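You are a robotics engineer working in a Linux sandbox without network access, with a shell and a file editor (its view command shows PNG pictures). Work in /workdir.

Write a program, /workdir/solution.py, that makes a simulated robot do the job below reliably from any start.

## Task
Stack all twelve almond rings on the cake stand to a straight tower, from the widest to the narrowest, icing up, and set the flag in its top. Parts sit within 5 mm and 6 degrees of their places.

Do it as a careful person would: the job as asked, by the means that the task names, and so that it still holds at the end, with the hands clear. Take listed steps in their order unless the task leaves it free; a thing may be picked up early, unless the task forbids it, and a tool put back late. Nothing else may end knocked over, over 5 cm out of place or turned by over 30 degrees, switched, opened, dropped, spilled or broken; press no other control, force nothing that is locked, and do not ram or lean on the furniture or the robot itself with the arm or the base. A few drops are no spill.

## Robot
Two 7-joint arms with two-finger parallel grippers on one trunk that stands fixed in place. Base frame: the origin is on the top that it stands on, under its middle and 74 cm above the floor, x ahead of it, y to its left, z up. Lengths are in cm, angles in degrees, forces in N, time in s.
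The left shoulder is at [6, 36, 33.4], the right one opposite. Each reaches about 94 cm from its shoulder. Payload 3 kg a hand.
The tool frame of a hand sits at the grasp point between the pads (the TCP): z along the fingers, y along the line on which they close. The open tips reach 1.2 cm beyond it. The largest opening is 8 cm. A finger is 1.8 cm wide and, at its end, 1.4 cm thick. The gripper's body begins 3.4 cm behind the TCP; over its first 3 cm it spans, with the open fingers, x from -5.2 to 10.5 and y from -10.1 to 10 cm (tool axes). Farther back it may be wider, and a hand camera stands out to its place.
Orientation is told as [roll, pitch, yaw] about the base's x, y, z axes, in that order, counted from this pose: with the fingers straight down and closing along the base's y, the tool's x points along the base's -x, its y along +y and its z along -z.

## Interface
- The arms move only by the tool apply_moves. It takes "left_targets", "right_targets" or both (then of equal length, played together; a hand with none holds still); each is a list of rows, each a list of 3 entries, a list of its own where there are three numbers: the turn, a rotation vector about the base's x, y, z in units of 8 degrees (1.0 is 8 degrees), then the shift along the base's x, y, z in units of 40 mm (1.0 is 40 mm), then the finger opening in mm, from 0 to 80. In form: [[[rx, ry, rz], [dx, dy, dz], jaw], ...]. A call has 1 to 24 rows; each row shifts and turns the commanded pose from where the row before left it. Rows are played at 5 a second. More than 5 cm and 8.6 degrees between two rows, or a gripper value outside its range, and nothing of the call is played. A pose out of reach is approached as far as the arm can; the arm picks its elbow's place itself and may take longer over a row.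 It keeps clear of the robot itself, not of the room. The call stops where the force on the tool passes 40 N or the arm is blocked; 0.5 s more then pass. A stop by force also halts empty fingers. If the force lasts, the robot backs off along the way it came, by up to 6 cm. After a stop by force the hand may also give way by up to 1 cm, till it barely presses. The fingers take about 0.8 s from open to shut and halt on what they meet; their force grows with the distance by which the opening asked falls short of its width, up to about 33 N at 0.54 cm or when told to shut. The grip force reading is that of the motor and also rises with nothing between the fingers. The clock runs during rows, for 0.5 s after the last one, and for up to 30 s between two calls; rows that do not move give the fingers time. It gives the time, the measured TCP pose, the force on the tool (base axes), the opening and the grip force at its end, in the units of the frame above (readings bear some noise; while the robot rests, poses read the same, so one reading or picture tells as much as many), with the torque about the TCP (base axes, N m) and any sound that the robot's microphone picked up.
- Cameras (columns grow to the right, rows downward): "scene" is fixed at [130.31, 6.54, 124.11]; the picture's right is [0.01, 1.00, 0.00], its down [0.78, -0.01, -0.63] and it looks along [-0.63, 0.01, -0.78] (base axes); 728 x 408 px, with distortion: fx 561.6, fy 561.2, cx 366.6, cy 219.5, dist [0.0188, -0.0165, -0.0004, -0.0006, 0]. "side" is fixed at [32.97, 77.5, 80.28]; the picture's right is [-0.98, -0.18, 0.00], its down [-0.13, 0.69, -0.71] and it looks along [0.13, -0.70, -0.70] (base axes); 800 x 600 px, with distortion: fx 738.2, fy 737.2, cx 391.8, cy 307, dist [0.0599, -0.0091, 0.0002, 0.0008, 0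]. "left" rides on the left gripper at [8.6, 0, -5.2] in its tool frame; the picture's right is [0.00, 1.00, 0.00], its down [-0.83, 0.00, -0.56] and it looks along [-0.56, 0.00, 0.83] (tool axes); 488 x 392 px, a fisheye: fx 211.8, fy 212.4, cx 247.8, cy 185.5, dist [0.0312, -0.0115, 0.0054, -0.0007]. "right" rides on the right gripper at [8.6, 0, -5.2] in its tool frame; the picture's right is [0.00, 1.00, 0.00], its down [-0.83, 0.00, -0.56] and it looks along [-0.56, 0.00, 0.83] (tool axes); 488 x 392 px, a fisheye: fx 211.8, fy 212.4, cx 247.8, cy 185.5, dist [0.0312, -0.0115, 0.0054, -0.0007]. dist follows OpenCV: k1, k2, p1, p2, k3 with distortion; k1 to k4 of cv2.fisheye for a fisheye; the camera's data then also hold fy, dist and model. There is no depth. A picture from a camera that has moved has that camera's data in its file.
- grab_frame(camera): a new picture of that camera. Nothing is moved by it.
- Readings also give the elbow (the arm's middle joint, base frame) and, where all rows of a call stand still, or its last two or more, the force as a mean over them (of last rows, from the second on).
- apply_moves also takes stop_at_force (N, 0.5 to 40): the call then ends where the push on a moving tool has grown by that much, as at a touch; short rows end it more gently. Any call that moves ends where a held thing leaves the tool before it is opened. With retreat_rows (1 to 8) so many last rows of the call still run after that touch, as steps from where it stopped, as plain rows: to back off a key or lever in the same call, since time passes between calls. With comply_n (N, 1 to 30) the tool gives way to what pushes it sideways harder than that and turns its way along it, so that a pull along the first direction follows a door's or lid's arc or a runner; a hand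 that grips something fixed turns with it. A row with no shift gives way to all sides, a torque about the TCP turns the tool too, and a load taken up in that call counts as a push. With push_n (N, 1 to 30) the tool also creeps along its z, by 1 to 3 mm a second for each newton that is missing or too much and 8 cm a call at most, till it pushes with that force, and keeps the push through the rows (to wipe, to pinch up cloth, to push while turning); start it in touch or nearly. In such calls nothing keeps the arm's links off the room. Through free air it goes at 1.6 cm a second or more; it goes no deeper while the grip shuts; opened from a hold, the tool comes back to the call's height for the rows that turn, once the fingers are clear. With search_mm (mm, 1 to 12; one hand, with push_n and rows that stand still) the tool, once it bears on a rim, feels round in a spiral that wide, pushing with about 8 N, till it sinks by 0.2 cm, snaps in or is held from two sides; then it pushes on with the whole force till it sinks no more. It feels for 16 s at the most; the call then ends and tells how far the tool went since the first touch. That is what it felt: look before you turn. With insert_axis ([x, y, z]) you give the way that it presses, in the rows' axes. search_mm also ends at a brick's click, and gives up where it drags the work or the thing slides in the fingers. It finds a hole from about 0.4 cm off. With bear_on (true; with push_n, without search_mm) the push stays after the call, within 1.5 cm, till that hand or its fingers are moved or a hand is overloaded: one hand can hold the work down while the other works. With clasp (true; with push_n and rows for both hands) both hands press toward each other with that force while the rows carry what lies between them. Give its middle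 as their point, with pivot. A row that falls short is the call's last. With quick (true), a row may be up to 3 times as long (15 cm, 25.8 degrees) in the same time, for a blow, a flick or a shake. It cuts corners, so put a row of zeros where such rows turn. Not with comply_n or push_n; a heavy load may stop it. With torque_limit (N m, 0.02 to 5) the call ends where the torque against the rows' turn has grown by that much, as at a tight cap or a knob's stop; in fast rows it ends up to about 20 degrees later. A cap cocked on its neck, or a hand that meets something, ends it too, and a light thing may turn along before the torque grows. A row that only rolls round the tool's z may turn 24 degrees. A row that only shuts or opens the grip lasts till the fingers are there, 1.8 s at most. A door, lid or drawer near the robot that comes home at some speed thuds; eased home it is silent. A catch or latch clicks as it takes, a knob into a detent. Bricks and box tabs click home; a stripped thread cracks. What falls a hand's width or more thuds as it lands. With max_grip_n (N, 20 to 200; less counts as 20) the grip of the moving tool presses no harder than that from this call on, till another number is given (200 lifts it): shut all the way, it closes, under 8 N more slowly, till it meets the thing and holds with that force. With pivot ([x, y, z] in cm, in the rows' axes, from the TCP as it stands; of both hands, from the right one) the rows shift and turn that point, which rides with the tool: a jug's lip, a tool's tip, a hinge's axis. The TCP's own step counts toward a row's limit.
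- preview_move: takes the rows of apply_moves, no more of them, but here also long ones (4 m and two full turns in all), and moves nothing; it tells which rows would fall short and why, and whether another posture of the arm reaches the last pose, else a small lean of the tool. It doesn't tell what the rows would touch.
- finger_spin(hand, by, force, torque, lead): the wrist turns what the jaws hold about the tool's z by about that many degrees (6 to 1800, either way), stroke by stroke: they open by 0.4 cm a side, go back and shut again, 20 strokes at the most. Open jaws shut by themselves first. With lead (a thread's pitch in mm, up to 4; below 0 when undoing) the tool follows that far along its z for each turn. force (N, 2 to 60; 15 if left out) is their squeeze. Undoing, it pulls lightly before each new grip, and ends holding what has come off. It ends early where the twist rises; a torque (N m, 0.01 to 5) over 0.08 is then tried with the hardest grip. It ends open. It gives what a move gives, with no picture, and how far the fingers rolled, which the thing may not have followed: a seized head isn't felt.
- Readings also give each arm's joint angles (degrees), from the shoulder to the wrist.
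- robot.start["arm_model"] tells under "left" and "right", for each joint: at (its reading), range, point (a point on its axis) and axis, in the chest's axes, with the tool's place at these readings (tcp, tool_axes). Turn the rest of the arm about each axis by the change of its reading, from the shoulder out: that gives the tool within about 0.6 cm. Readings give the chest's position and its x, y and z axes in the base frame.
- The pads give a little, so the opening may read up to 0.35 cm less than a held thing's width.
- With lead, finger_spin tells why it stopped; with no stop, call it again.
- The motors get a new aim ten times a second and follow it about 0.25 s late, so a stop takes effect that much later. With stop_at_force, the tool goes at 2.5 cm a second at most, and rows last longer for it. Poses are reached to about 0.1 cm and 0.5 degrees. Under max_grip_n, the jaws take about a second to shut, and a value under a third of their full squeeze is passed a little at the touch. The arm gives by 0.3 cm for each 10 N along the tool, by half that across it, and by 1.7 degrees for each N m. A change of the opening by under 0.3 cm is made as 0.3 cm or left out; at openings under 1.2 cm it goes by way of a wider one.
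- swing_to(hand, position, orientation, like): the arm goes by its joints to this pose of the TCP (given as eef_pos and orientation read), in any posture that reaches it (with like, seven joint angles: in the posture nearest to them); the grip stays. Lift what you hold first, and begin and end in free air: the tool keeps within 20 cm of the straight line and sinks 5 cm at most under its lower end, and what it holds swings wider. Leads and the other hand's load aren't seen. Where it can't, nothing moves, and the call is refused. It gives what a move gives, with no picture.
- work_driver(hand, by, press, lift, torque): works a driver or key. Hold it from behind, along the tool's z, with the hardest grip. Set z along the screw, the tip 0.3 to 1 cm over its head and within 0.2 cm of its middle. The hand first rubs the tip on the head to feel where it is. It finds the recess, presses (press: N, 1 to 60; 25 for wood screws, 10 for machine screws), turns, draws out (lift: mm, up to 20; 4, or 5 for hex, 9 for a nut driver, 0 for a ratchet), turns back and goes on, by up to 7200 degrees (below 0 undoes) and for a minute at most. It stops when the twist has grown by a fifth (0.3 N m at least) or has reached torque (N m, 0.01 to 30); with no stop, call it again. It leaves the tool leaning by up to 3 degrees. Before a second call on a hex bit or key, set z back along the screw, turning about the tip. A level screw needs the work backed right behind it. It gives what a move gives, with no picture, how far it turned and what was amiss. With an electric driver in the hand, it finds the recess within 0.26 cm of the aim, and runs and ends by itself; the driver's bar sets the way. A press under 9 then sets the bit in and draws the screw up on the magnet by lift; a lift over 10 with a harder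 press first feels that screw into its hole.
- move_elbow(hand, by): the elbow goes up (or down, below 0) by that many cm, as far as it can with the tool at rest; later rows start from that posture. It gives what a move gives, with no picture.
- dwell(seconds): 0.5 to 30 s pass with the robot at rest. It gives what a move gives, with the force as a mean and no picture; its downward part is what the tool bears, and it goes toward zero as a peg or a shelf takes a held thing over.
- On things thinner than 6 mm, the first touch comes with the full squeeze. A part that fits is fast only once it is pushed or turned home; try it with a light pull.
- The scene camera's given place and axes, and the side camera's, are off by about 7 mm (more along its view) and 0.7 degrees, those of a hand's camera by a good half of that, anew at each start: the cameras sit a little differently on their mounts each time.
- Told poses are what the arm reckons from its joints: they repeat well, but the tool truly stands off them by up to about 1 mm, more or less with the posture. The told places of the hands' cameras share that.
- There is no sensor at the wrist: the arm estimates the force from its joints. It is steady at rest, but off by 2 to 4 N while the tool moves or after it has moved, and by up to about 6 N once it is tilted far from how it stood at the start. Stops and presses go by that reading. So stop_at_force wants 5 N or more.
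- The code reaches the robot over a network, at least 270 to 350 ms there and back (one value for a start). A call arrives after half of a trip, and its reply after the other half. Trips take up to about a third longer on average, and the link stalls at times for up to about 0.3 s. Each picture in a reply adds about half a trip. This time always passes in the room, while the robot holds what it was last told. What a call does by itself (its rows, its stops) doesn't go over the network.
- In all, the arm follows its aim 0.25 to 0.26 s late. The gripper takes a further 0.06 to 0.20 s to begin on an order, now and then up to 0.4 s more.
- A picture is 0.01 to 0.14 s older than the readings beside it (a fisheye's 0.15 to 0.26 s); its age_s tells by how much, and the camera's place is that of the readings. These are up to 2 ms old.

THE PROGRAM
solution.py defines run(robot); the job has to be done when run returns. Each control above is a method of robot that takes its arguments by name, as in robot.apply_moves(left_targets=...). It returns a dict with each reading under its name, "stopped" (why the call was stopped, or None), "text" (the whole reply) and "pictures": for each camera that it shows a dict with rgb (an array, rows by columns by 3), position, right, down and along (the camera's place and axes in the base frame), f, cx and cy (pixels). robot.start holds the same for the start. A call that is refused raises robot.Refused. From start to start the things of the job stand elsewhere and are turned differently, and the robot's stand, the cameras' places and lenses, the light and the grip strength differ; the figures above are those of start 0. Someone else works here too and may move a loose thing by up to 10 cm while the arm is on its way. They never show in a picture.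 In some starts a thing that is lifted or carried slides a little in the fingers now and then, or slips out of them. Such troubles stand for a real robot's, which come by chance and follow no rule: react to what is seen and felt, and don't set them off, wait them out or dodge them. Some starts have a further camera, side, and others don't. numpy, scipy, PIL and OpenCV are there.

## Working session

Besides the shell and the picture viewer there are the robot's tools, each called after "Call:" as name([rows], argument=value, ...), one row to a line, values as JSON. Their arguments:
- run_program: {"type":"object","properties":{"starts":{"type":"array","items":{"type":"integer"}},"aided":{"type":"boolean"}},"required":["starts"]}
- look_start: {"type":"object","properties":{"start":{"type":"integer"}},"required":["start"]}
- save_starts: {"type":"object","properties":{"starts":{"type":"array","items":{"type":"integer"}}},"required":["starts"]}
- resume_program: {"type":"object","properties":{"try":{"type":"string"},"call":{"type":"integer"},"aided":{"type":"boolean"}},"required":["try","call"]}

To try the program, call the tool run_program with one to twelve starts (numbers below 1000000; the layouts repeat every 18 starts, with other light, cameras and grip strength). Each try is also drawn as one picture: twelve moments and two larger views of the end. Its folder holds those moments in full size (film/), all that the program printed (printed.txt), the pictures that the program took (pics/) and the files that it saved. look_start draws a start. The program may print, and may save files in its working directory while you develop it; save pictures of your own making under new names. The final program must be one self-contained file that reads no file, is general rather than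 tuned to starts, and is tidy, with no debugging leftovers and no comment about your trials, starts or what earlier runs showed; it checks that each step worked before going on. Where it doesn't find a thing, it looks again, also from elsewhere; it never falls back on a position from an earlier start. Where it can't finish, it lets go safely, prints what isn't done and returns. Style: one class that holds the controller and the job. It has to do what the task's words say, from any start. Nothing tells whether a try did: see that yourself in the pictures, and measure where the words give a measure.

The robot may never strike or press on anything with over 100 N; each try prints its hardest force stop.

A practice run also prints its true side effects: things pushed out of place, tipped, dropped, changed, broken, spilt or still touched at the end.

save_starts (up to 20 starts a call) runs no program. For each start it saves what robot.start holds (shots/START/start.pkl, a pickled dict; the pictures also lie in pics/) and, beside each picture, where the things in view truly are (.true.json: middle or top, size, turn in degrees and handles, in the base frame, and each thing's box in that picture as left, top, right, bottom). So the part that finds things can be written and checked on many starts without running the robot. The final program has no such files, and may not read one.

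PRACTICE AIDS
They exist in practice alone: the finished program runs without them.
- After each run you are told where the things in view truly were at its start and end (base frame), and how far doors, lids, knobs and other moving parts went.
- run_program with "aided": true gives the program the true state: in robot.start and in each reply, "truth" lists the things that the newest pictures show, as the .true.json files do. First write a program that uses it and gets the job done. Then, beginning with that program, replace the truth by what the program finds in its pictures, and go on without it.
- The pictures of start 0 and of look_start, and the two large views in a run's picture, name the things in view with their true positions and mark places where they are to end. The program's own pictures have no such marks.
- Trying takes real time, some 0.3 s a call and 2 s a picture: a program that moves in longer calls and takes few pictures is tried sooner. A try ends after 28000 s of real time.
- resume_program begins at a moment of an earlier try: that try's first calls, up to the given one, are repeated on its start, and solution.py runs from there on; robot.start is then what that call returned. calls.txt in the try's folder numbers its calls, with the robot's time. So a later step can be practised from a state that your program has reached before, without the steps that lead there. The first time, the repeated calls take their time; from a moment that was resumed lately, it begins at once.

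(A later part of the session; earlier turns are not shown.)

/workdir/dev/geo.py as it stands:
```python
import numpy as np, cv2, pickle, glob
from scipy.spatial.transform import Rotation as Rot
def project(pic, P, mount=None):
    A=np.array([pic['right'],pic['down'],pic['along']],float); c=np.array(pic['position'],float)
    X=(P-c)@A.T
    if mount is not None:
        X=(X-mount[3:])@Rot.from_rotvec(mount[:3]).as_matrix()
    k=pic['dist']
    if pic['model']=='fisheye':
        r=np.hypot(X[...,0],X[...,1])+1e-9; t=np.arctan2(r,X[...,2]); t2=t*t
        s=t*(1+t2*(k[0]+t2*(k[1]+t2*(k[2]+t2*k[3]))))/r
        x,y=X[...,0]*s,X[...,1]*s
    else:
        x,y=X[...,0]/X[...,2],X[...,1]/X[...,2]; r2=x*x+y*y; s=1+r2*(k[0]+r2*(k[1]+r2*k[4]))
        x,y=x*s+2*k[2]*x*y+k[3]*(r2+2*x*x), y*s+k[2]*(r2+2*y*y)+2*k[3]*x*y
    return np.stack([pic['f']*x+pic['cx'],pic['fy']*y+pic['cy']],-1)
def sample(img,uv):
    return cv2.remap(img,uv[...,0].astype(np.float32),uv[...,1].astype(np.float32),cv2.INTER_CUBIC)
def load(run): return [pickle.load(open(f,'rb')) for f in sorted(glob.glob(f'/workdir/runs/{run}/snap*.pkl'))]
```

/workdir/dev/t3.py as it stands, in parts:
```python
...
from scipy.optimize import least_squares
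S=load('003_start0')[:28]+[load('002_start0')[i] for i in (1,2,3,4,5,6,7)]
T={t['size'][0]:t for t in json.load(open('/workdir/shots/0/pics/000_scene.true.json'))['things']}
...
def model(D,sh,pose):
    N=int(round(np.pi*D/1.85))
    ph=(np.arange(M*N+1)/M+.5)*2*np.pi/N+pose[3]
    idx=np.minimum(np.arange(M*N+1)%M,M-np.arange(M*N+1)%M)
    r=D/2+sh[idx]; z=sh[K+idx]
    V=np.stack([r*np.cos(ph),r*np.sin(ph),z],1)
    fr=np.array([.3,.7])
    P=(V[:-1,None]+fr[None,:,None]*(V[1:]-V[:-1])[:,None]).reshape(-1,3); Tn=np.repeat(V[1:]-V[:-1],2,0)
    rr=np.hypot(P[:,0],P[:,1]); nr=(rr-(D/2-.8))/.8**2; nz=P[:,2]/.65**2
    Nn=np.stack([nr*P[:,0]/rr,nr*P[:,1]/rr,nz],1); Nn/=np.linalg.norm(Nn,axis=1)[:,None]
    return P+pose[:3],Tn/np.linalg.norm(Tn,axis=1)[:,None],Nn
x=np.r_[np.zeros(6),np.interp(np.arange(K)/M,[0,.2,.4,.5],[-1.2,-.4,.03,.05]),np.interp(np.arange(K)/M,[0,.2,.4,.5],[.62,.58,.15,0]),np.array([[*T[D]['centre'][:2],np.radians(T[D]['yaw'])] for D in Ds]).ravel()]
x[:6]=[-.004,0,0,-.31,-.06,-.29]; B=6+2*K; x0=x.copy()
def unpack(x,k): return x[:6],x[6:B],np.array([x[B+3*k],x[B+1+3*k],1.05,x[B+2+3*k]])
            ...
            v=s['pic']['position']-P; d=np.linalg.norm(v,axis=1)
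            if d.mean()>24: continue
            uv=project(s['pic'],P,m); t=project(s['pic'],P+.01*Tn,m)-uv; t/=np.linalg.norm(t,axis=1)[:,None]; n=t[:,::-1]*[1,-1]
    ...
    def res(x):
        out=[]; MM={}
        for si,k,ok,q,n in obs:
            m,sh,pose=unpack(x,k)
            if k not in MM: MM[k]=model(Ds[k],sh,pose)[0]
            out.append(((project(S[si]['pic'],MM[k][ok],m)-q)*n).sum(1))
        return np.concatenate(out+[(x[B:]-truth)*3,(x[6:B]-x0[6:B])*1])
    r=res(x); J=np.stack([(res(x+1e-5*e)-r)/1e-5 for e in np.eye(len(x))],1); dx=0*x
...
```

```bash
cd /workdir; sed -E 's/^go l //; s/ q \[[^]]*\]//; s/None *$//' runs/005_start0/printed.txt | awk '{printf "%s | ", $0} /^\[.*\] [0-9]+ \[[0-9., ]*\]$/ {print ""}' | cut -c1-700 | head -9
python3 -c "
import sys; sys.path.insert(0,'dev')
from geo import *
S=load('005_start0'); print(len(S))
ims=[S[i]['pic']['rgb'][:,:,::-1] for i in (6,8,21,23,24,52,65,66,68,69,70,71)]
cv2.imwrite('/workdir/my/b.png',np.vstack([np.hstack(ims[j*4:j*4+4]) for j in range(3)]))
cv2.imwrite('/workdir/my/a.png',cv2.resize(S[-1]['pic']['rgb'][150:450,300:560,::-1],None,fx=2.5,fy=2.5,interpolation=cv2.INTER_CUBIC))
"
```

```text
== ring 14.0 | [ 18.4 -18.    1.8] -90 -> [18.48, -18.03, 1.79] [0.0, 0.0, -90.0] w 1.72 0.0 F [0.2, 0.4, 0.4]  | [12.3, -18.0, 1.1] | [ 18.4 -18.    1.8] -90 -> [18.47, -18.03, 1.8] [0.0, 0.0, -90.0] w 1.58 9.4 F [0.1, 0.4, 0.6]  | [ 18.4 -18.    5. ] -90 -> [18.53, -17.96, 5.01] [0.0, 0.0, -89.9] w 1.58 10.0 F [0.0, 0.7, -1.1]  | [12.3, -17.9, 4.2] 0 | [38.7, 6.0, 5.0] 1 | [44.8   6.    4.85] -90 -> [44.84, 5.98, 4.88] [0.0, 0.0, -90.0] w 1.58 10.0 F [1.1, 0.8, -0.5]  | [38.7, 6.0, 4.1] 0 [3.4, 4.7] | 
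== ring 13.2 | [60.58 32.65  1.8 ] 20 -> [60.69, 32.59, 1.84] [0.0, 0.0, 20.0] w 1.78 0.1 F [-0.8, 0.1, -0.3]  | [58.7, 38.1, 1.1] | [60.58 32.65  1.8 ] 20 -> [60.69, 32.59, 1.84] [0.0, 0.1, 20.0] w 1.57 9.7 F [-0.7, -0.1, -0.3]  | [60.58 32.65  5.  ] 20 -> [60.66, 32.63, 5.0] [-0.1, 0.0, 20.0] w 1.57 9.8 F [0.8, 0.9, -2.2]  | [58.7, 38.1, 4.2] 0 | [38.7, 6.0, 6.3] 1 | [40.58  0.55  6.15] 20 -> [40.68, 0.57, 6.21] [0.0, 0.1, 20.0] w 1.56 9.1 F [0.7, 0.6, 0.8]  | [38.8, 6.0, 5.4] 0 [4.7, 6.0] | 
== ring 12.4 | [ 26.7 -16.2   1.8] -90 -> [26.77, -16.26, 1.82] [-0.1, -0.1, -89.8] w 1.76 0.1 F [1.0, 0.0, 0.0]  | [32.2, -16.2, 1.1] | [ 26.7 -16.2   1.8] -90 -> [26.77, -16.25, 1.82] [-0.1, -0.1, -89.8] w 1.58 9.5 F [0.7, 0.2, 0.3]  | [ 26.7 -16.2   5. ] -90 -> [26.82, -16.28, 5.06] [-0.2, -0.1, -89.8] w 1.58 9.6 F [0.1, 0.9, -0.9]  | [32.2, -16.2, 4.3] 0 | [38.7, 6.0, 7.7] 0 | [33.2   6.    7.45] -90 -> [33.3, 5.93, 7.44] [0.2, 0.1, -89.9] w 1.58 9.2 F [0.2, 0.7, -0.6]  | [38.7, 6.0, 6.7] 0 [6.0, 7.3] | 
== ring 11.6 | [65.3  20.21  1.8 ] -70 -> [65.43, 20.18, 1.85] [-0.1, -0.1, -70.2] w 1.79 0.0 F [0.6, 0.4, 0.0]  | [60.8, 18.5, 1.1] | [65.3  20.21  1.8 ] -70 -> [65.43, 20.19, 1.86] [-0.1, -0.1, -70.2] w 1.66 16.1 F [0.8, 0.4, 0.0]  | [65.3  20.21  5.  ] -70 -> [65.37, 20.14, 5.03] [0.0, -0.1, -70.2] w 1.66 16.1 F [0.3, 0.0, -1.8]  | [60.7, 18.5, 4.2] 0 | [38.7, 6.0, 8.9] 0 | [43.3   7.71  8.75] -70 -> [43.41, 7.66, 8.8] [0.0, -0.1, -70.2] w 1.66 15.8 F [0.6, 0.6, -1.0]  | [38.8, 6.0, 8.0] 0 [7.3, 8.6] | 
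== ring 10.8 | [66.2 29.3  1.8] -90 -> [66.36, 29.24, 1.86] [-0.1, 0.2, -90.0] w 2.35 0.1 F [0.9, 0.2, 0.3]  | [70.9, 29.3, 1.1] | [66.2 29.3  1.8] -90 -> [66.36, 29.24, 1.87] [-0.1, 0.2, -90.0] w 1.66 13.2 F [0.8, 0.2, 0.3]  | [66.2 29.3  5. ] -90 -> [66.3, 29.22, 4.99] [-0.1, 0.2, -89.9] w 1.66 12.9 F [0.4, 0.8, -1.4]  | [70.9, 29.2, 4.2] 0 | [38.7, 6.0, 10.2] 0 | [34.    6.   10.05] -90 -> [34.13, 5.92, 10.07] [-0.1, 0.2, -90.0] w 1.66 12.6 F [1.0, 0.9, -0.7]  | [38.7, 6.0, 9.3] 0 [8.6, 9.9] | 
== ring 10.0 | [19.2  -8.84  1.8 ] -30 -> [19.32, -8.9, 1.8] [0.0, -0.1, -30.0] w 2.45 0.2 F [1.6, 0.4, 0.5]  | [21.4, -5.2, 1.1] | [19.2  -8.84  1.8 ] -30 -> [19.32, -8.9, 1.81] [0.0, -0.1, -30.0] w 1.63 15.1 F [1.7, 0.4, 0.6]  | [19.2  -8.84  5.  ] -30 -> [19.34, -8.86, 5.05] [0.0, -0.1, -30.0] w 1.63 15.9 F [0.5, 1.3, -2.3]  | [21.4, -5.3, 4.2] 0 | [38.7, 6.0, 11.6] 0 | [36.5   2.36 11.35] -30 -> [36.62, 2.33, 11.38] [0.0, -0.1, -30.0] w 1.63 15.1 F [0.9, -0.6, -1.0]  | [38.7, 5.9, 10.6] 0 [9.9, 11.2] | 
== ring 9.2 | [51.5 28.7  1.8] -90 -> [51.56, 28.67, 1.85] [0.0, -0.1, -90.0] w 2.42 0.0 F [-0.4, -0.4, 0.1]  | [47.8, 28.7, 1.1] | [51.5 28.7  1.8] -90 -> [51.55, 28.68, 1.84] [0.0, -0.1, -90.0] w 1.67 15.8 F [-0.1, -0.5, 0.6]  | [51.5 28.7  5. ] -90 -> [51.54, 28.71, 4.95] [0.0, -0.1, -90.0] w 1.67 16.1 F [0.5, 1.0, -0.6]  | [47.8, 28.8, 4.2] 0 | [38.7, 6.1, 12.9] 0 | [42.4   6.   12.65] -90 -> [42.49, 5.99, 12.68] [0.0, -0.1, -90.0] w 1.67 15.9 F [-0.4, 0.0, 0.5]  | [38.8, 6.0, 11.9] 0 [11.2, 12.5] | 
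== ring 8.4 | [ 23.66 -26.41   1.8 ] -20 -> [23.71, -26.39, 1.86] [0.1, 0.1, -19.8] w 2.38 0.0 F [1.2, 0.4, 0.2]  | [22.6, -29.6, 1.1] | [ 23.66 -26.41   1.8 ] -20 -> [23.71, -26.38, 1.86] [0.0, 0.1, -19.8] w 1.68 15.8 F [1.1, 0.4, 0.2]  | [ 23.66 -26.41   5.  ] -20 -> [23.75, -26.36, 5.0] [0.1, 0.1, -19.8] w 1.68 16.5 F [0.0, 0.7, -0.1]  | [22.6, -29.5, 4.2] 0 | [38.7, 6.1, 14.2] 0 | [39.76  9.19 13.95] -20 -> [39.87, 9.16, 13.99] [0.0, 0.1, -19.8] w 1.68 15.9 F [0.7, 0.4, -1.0]  | [38.7, 6.0, 13.2] 0 [12.5, 13.8] | 
== ring 7.6 | [ 15.2 -18.    1.8] -90 -> [15.26, -18.0, 1.84] [-0.2, 0.1, -89.7] w 2.38 0.1 F [0.9, 0.4, 0.5]  | [12.3, -18.0, 1.1] | [ 15.2 -18.    1.8] -90 -> [15.26, -18.0, 1.85] [-0.2, 0.1, -89.7] w 1.7 19.1 F [1.0, -0.1, 0.9]  | [ 15.2 -18.    5. ] -90 -> [15.27, -18.01, 4.98] [-0.2, 0.1, -89.7] w 1.7 19.4 F [0.0, -0.1, -1.7]  | [12.4, -18.0, 4.2] 0 | [38.7, 6.0, 15.5] 0 | [41.6   6.   15.25] -90 -> [41.65, 6.0, 15.31] [0.0, 0.1, -89.9] w 1.7 19.3 F [0.6, -0.7, 0.1]  | [38.8, 6.0, 14.5] 0 [13.8, 15.1] | 
73
```

View /workdir/my/b.png

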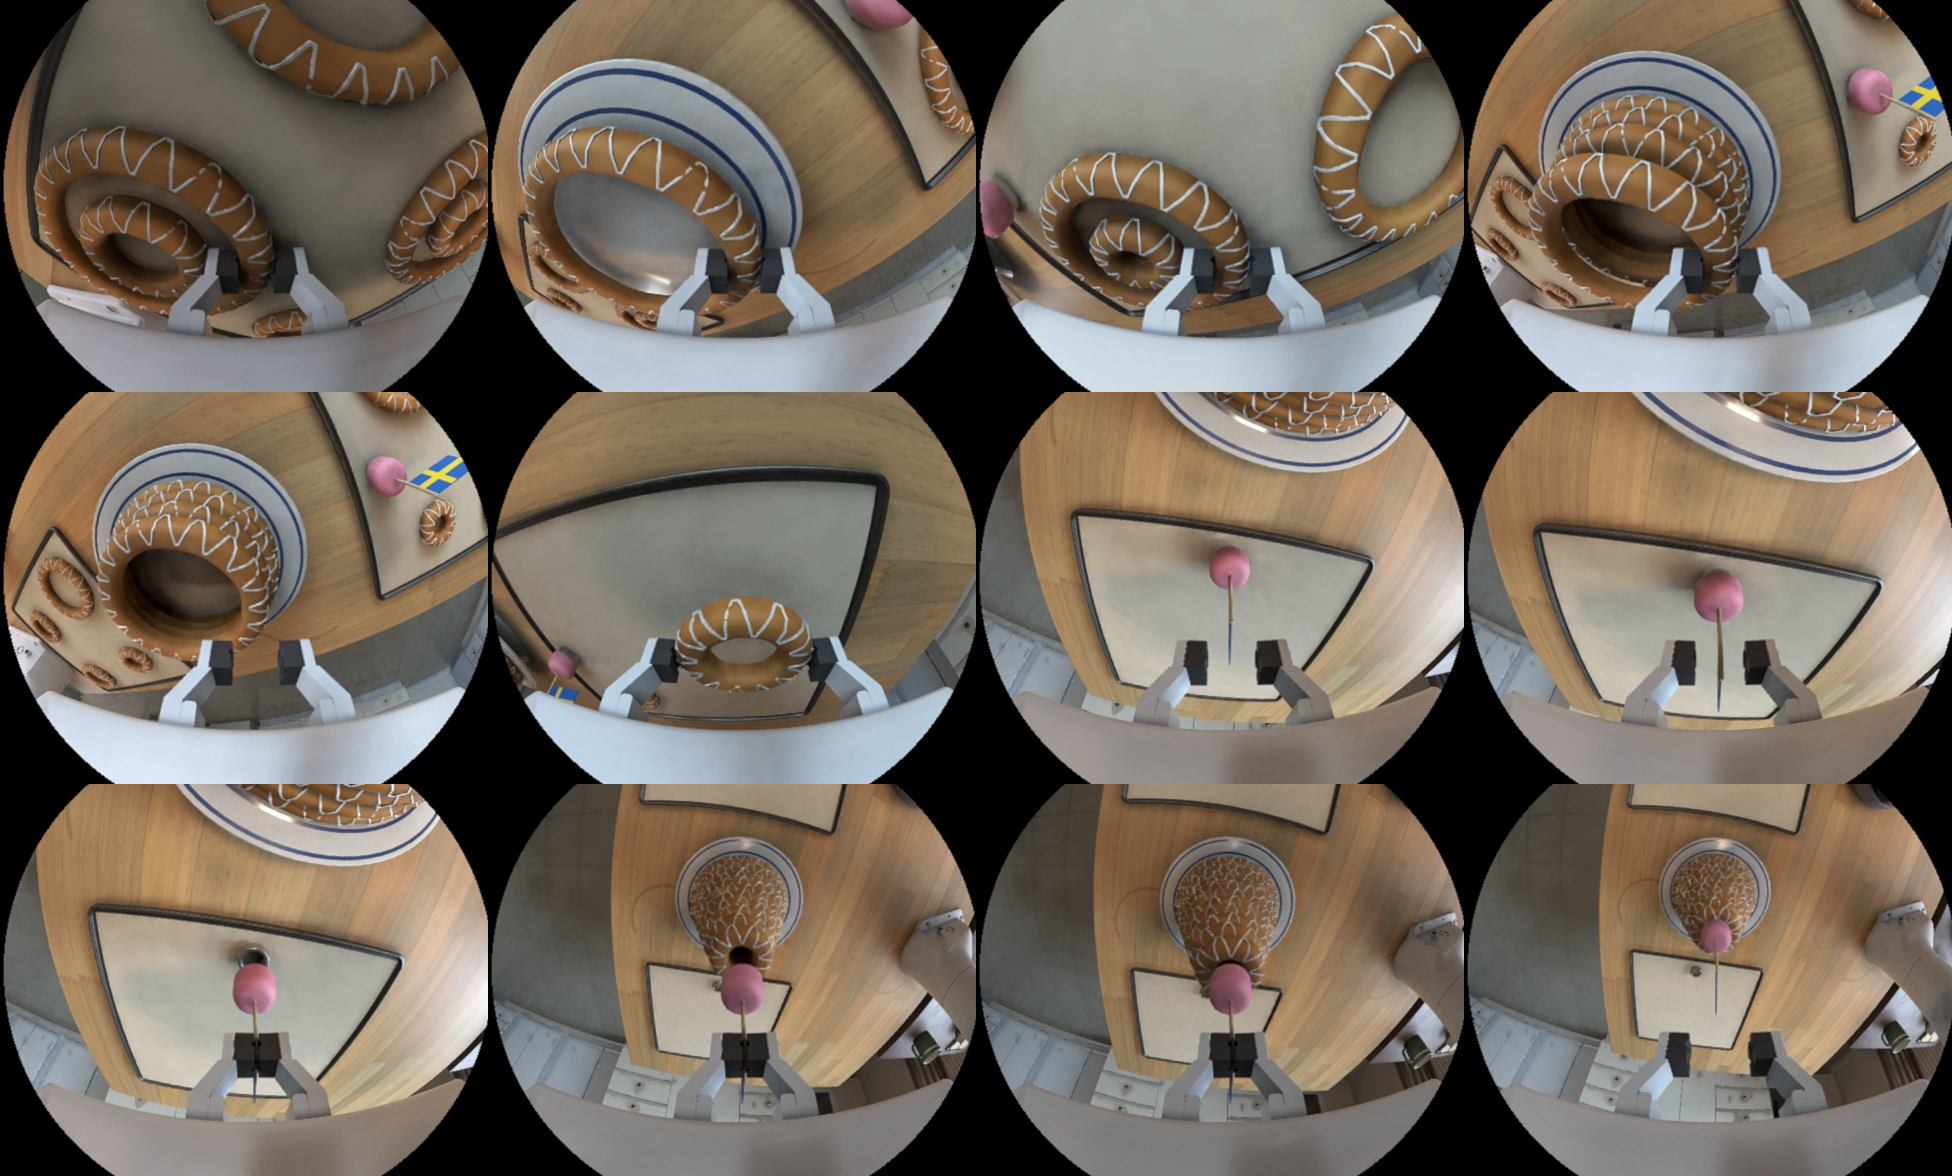

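View /workdir/my/a.png

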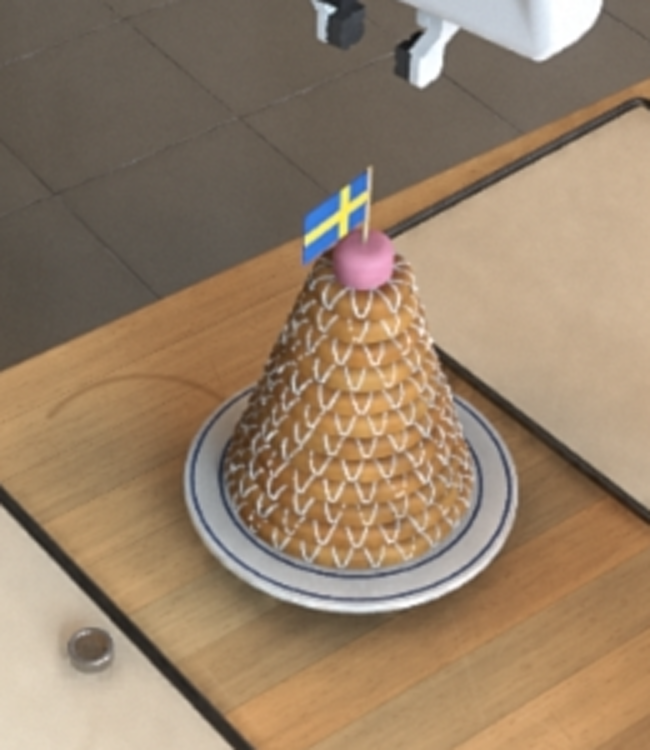

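```bash
cd /workdir/dev; python3 - <<'EOF'
s=open('t3.py').read()
s=s.replace("S=load('003_start0')[:28]+[load('002_start0')[i] for i in (1,2,3,4,5,6,7)]","S5=load('005_start0'); S=load('003_start0')[:28]+[load('002_start0')[i] for i in (1,2,3,4,5,6,7)]+[dict(s) for s in S5[:5]*4]+[S5[5+5*k+j] for k in range(12) for j in (0,1)]")
s=s.replace("            if d.mean()>24: continue","            if d.mean()>27 or (isinstance(s['tag'],tuple) and D>s['tag'][1]): continue")
s=s.replace("[-.004,0,0,-.31,-.06,-.29]","[-.001,-.005,0.002,-.33,-.13,-.25]")
s=s.replace("[-1.2,-.4,.03,.05]),np.interp(np.arange(K)/M,[0,.2,.4,.5],[.62,.58,.15,0])","[-1.15,-.5,.05,.05]),np.interp(np.arange(K)/M,[0,.2,.4,.5],[.55,.55,0,-.3])")
s=s.replace("fr=np.array([.3,.7])","fr=np.array([.15,.85])").replace("(x[6:B]-x0[6:B])*1","(x[6:B]-x0[6:B])*2").replace("/d>.3","/d>.25")
s=s[:s.index("ims=[]")]
open('t4.py','w').write(s)
EOF
python3 t4.py 12;python3 t4.py 8 | head -2
python3 -c "
from geo import *
S=load('005_start0')+load('003_start0')
ims=[cv2.resize(S[i]['pic']['rgb'][y:y+150,x:x+150,::-1],None,fx=4,fy=4,interpolation=cv2.INTER_CUBIC) for i,x,y in ((8,338,0),(23,338,40),(68,180,150))]
cv2.imwrite('/workdir/my/a.png',np.hstack(ims))
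"
```

```text
52045 0.249 [-0.08 -0.24  0.11] [-3.410e-01 -5.200e-02 -3.780e-01 -1.074e+00 -9.750e-01 -6.210e-01
 -2.350e-01  3.000e-03  1.000e-03  8.000e-02  6.540e-01  6.550e-01
  6.580e-01  5.400e-01  2.320e-01 -2.470e-01 -2.340e-01]
[[-0.09 -0.13 -0.13 -0.1  -0.11 -0.13 -0.07 -0.13 -0.09 -0.12 -0.13 -0.1 ]
 [ 0.02 -0.   -0.02  0.04 -0.03  0.02  0.02 -0.02  0.02 -0.   -0.02  0.04]
 [-0.14 -0.16 -0.19 -0.2  -0.19 -0.14 -0.12 -0.16 -0.1  -0.18 -0.24 -0.21]]
33633 0.249 [-0.07 -0.24  0.11] [-0.341 -0.052 -0.378 -1.096 -0.83  -0.217  0.052 -0.124  0.644  0.664
  0.554 -0.011 -0.573]
```

View /workdir/my/a.png

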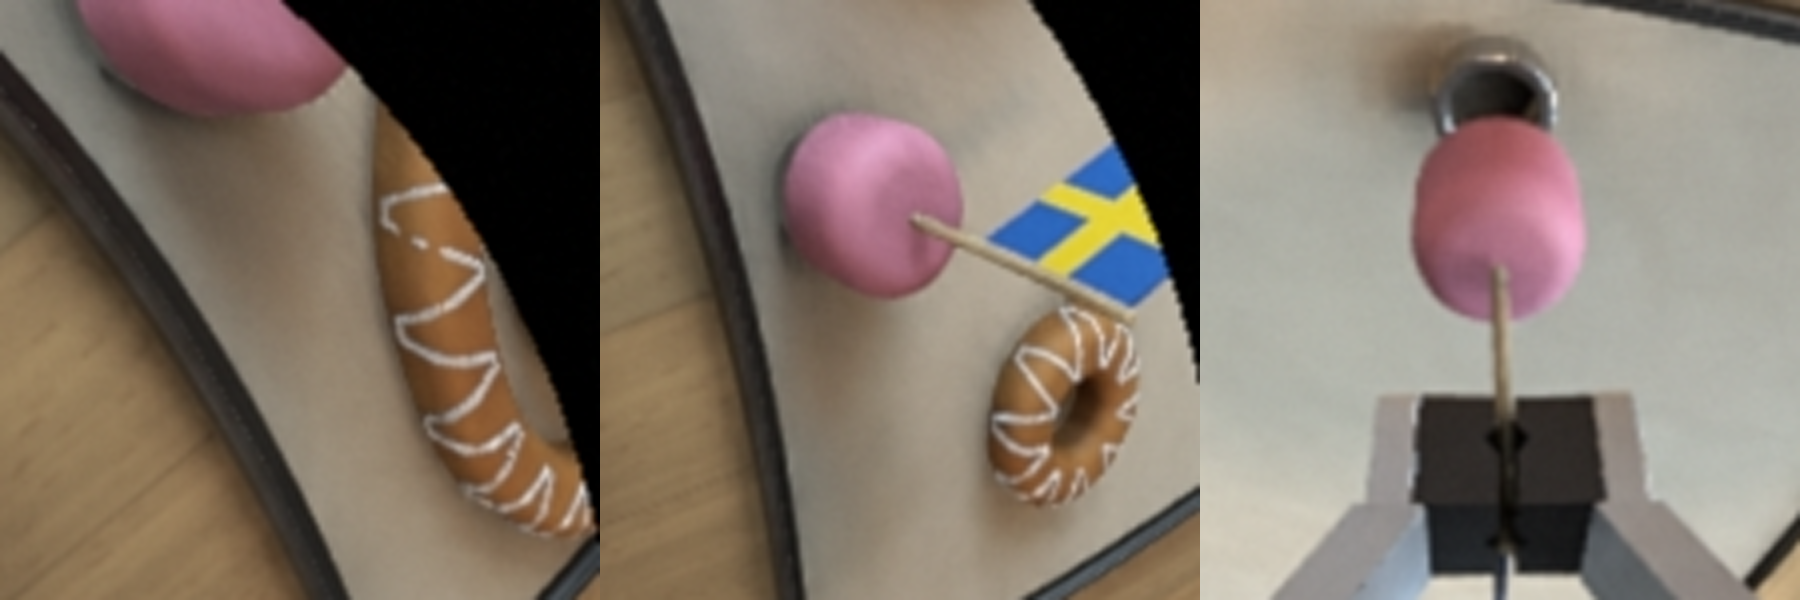

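```bash
cd /workdir/dev; cat > t5.py <<'EOF'
from geo import *
from scipy.optimize import least_squares
m=np.r_[np.radians([-0.08,-0.24,0.11]),-.341,-.052,-.378]
S3=load('003_start0'); S5=load('005_start0')
V=S3[28:33]+[S3[24],S3[25]]
x=np.array([38.5,6,7.3,3.4,8.7,3.4]); ph=np.linspace(0,2*np.pi,120,endpoint=False)
def mod(x): return np.concatenate([np.stack([x[0]+r*np.cos(ph),x[1]+r*np.sin(ph),0*ph+z],1) for r,z in (x[2:4],x[4:6])])
Tn=np.tile(np.stack([-np.sin(ph),np.cos(ph),0*ph],1),(2,1))
for W in (4,3,2,2):
    obs=[]
    for s in V:
        bh=cv2.GaussianBlur(cv2.morphologyEx(s['pic']['rgb'][:,:,0].astype(np.float32),cv2.MORPH_BLACKHAT,np.ones((9,9))),(0,0),1)
        P=mod(x); uv=project(s['pic'],P,m); t=project(s['pic'],P+.01*Tn,m)-uv; t/=np.linalg.norm(t,axis=1)[:,None]; n=t[:,::-1]*[1,-1]
        off=np.arange(-W,W+.01,.1); pr=sample(bh,uv[:,None]+off[None,:,None]*n[:,None]); j=pr.argmax(1)
        ok=(uv[:,1]>5)&(uv[:,1]<240)&(np.hypot(uv[:,0]-244,uv[:,1]-185)<230)&(j>0)&(j<len(off)-1)&(pr.max(1)>20)
        obs.append((s,ok,(uv+off[j][:,None]*n)[ok],n[ok]))
    res=lambda x:np.concatenate([((project(s['pic'],mod(x)[ok],m)-q)*n).sum(1) for s,ok,q,n in obs])
    x=least_squares(res,x,loss='soft_l1',f_scale=.3).x; print(np.round(x,3),np.median(abs(res(x))))
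# topper
def masks(rgb):
    R,G,B=cv2.GaussianBlur(rgb.astype(np.float32),(0,0),.7).transpose(2,0,1); s=R+G+B+20
    pink=((R+B-2*G)/s>.11)&((B-G)/s>-.05)&(R>B)
    blue=(B-R)/s>.17
    return pink,blue
V=S3[24:28]+[S3[28],S3[31],S5[8],S5[23],S5[24],S5[65],S5[66]]
E=np.stack([np.cos(np.arange(24)*np.pi/12),np.sin(np.arange(24)*np.pi/12)],1)
obs=[]; ims=[]
for s in V:
    pink,blue=masks(s['pic']['rgb']); o=[s]
    c=project(s['pic'],np.array([[50.75,18.8,2.5],[52,20.9,6.5]]),m)
    for M,cc,rad in ((pink,c[0],35),(blue,c[1],55)):
        yy,xx=np.nonzero(M); p=np.stack([xx,yy],1); p=p[np.linalg.norm(p-cc,axis=1)<rad]
        good=len(p)>150 and np.hypot(p[:,0]-244,p[:,1]-185).max()<232 and p[:,1].min()>2 and p[:,1].max()<250
        o.append((p@E.T).max(0)+.3 if good else None)
    print([a is not None for a in o[1:]],end=' ')
    obs.append(o); im=s['pic']['rgb'][:,:,::-1].copy(); im[pink]=(255,0,255); im[blue]=(255,255,0); ims.append(im)
cv2.imwrite('/workdir/my/a.png',np.vstack([np.hstack(ims[:4]),np.hstack(ims[4:8])])[::2,::2])
def marz(x):
    a=np.linspace(0,np.pi/2,6); r=np.r_[x[2]-x[5]+x[5]*np.cos(a),x[2]-x[5]+x[5]*np.cos(a)]; z=np.r_[x[4]-x[5]+x[5]*np.sin(a),x[3]+x[5]-x[5]*np.sin(a)]
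    return np.stack([x[0]+r[:,None]*np.cos(ph[::3]),x[1]+r[:,None]*np.sin(ph[::3]),z[:,None]+0*ph[::3]],-1).reshape(-1,3)
def flag(x): return np.array([[x[0]+r*np.cos(x[6]),x[1]+r*np.sin(x[6]),z] for r in x[7:9] for z in x[9:11]])
res=lambda x:np.concatenate([(project(s['pic'],f(x),m)@E.T).max(0)-o for s,a,b in obs for f,o in ((marz,a),(flag,b)) if o is not None])
x=least_squares(res,[50.75,18.8,1.6,1.4,3.8,.7,1.03,.1,4.9,5,8],loss='soft_l1',f_scale=.5).x; print(np.round(x,2),np.median(abs(res(x))))
EOF
python3 t5.py
```

```text
[38.478  5.97   7.413  3.385  9.007  3.385] 0.09527778418067677
[38.478  5.97   7.414  3.385  9.007  3.386] 0.10129594055114174
[38.477  5.97   7.414  3.385  9.008  3.386] 0.1003895677110741
[38.478  5.97   7.414  3.385  9.008  3.386] 0.1002634312614695
[True, True] [True, True] [True, False] [True, True] [True, False] [True, False] [False, False] [True, False] [True, False] [True, False] [True, False] [50.75 18.78  1.56  0.86  3.07  0.62  1.03  0.29  4.8   4.83  7.64] 0.2842032497937197
```

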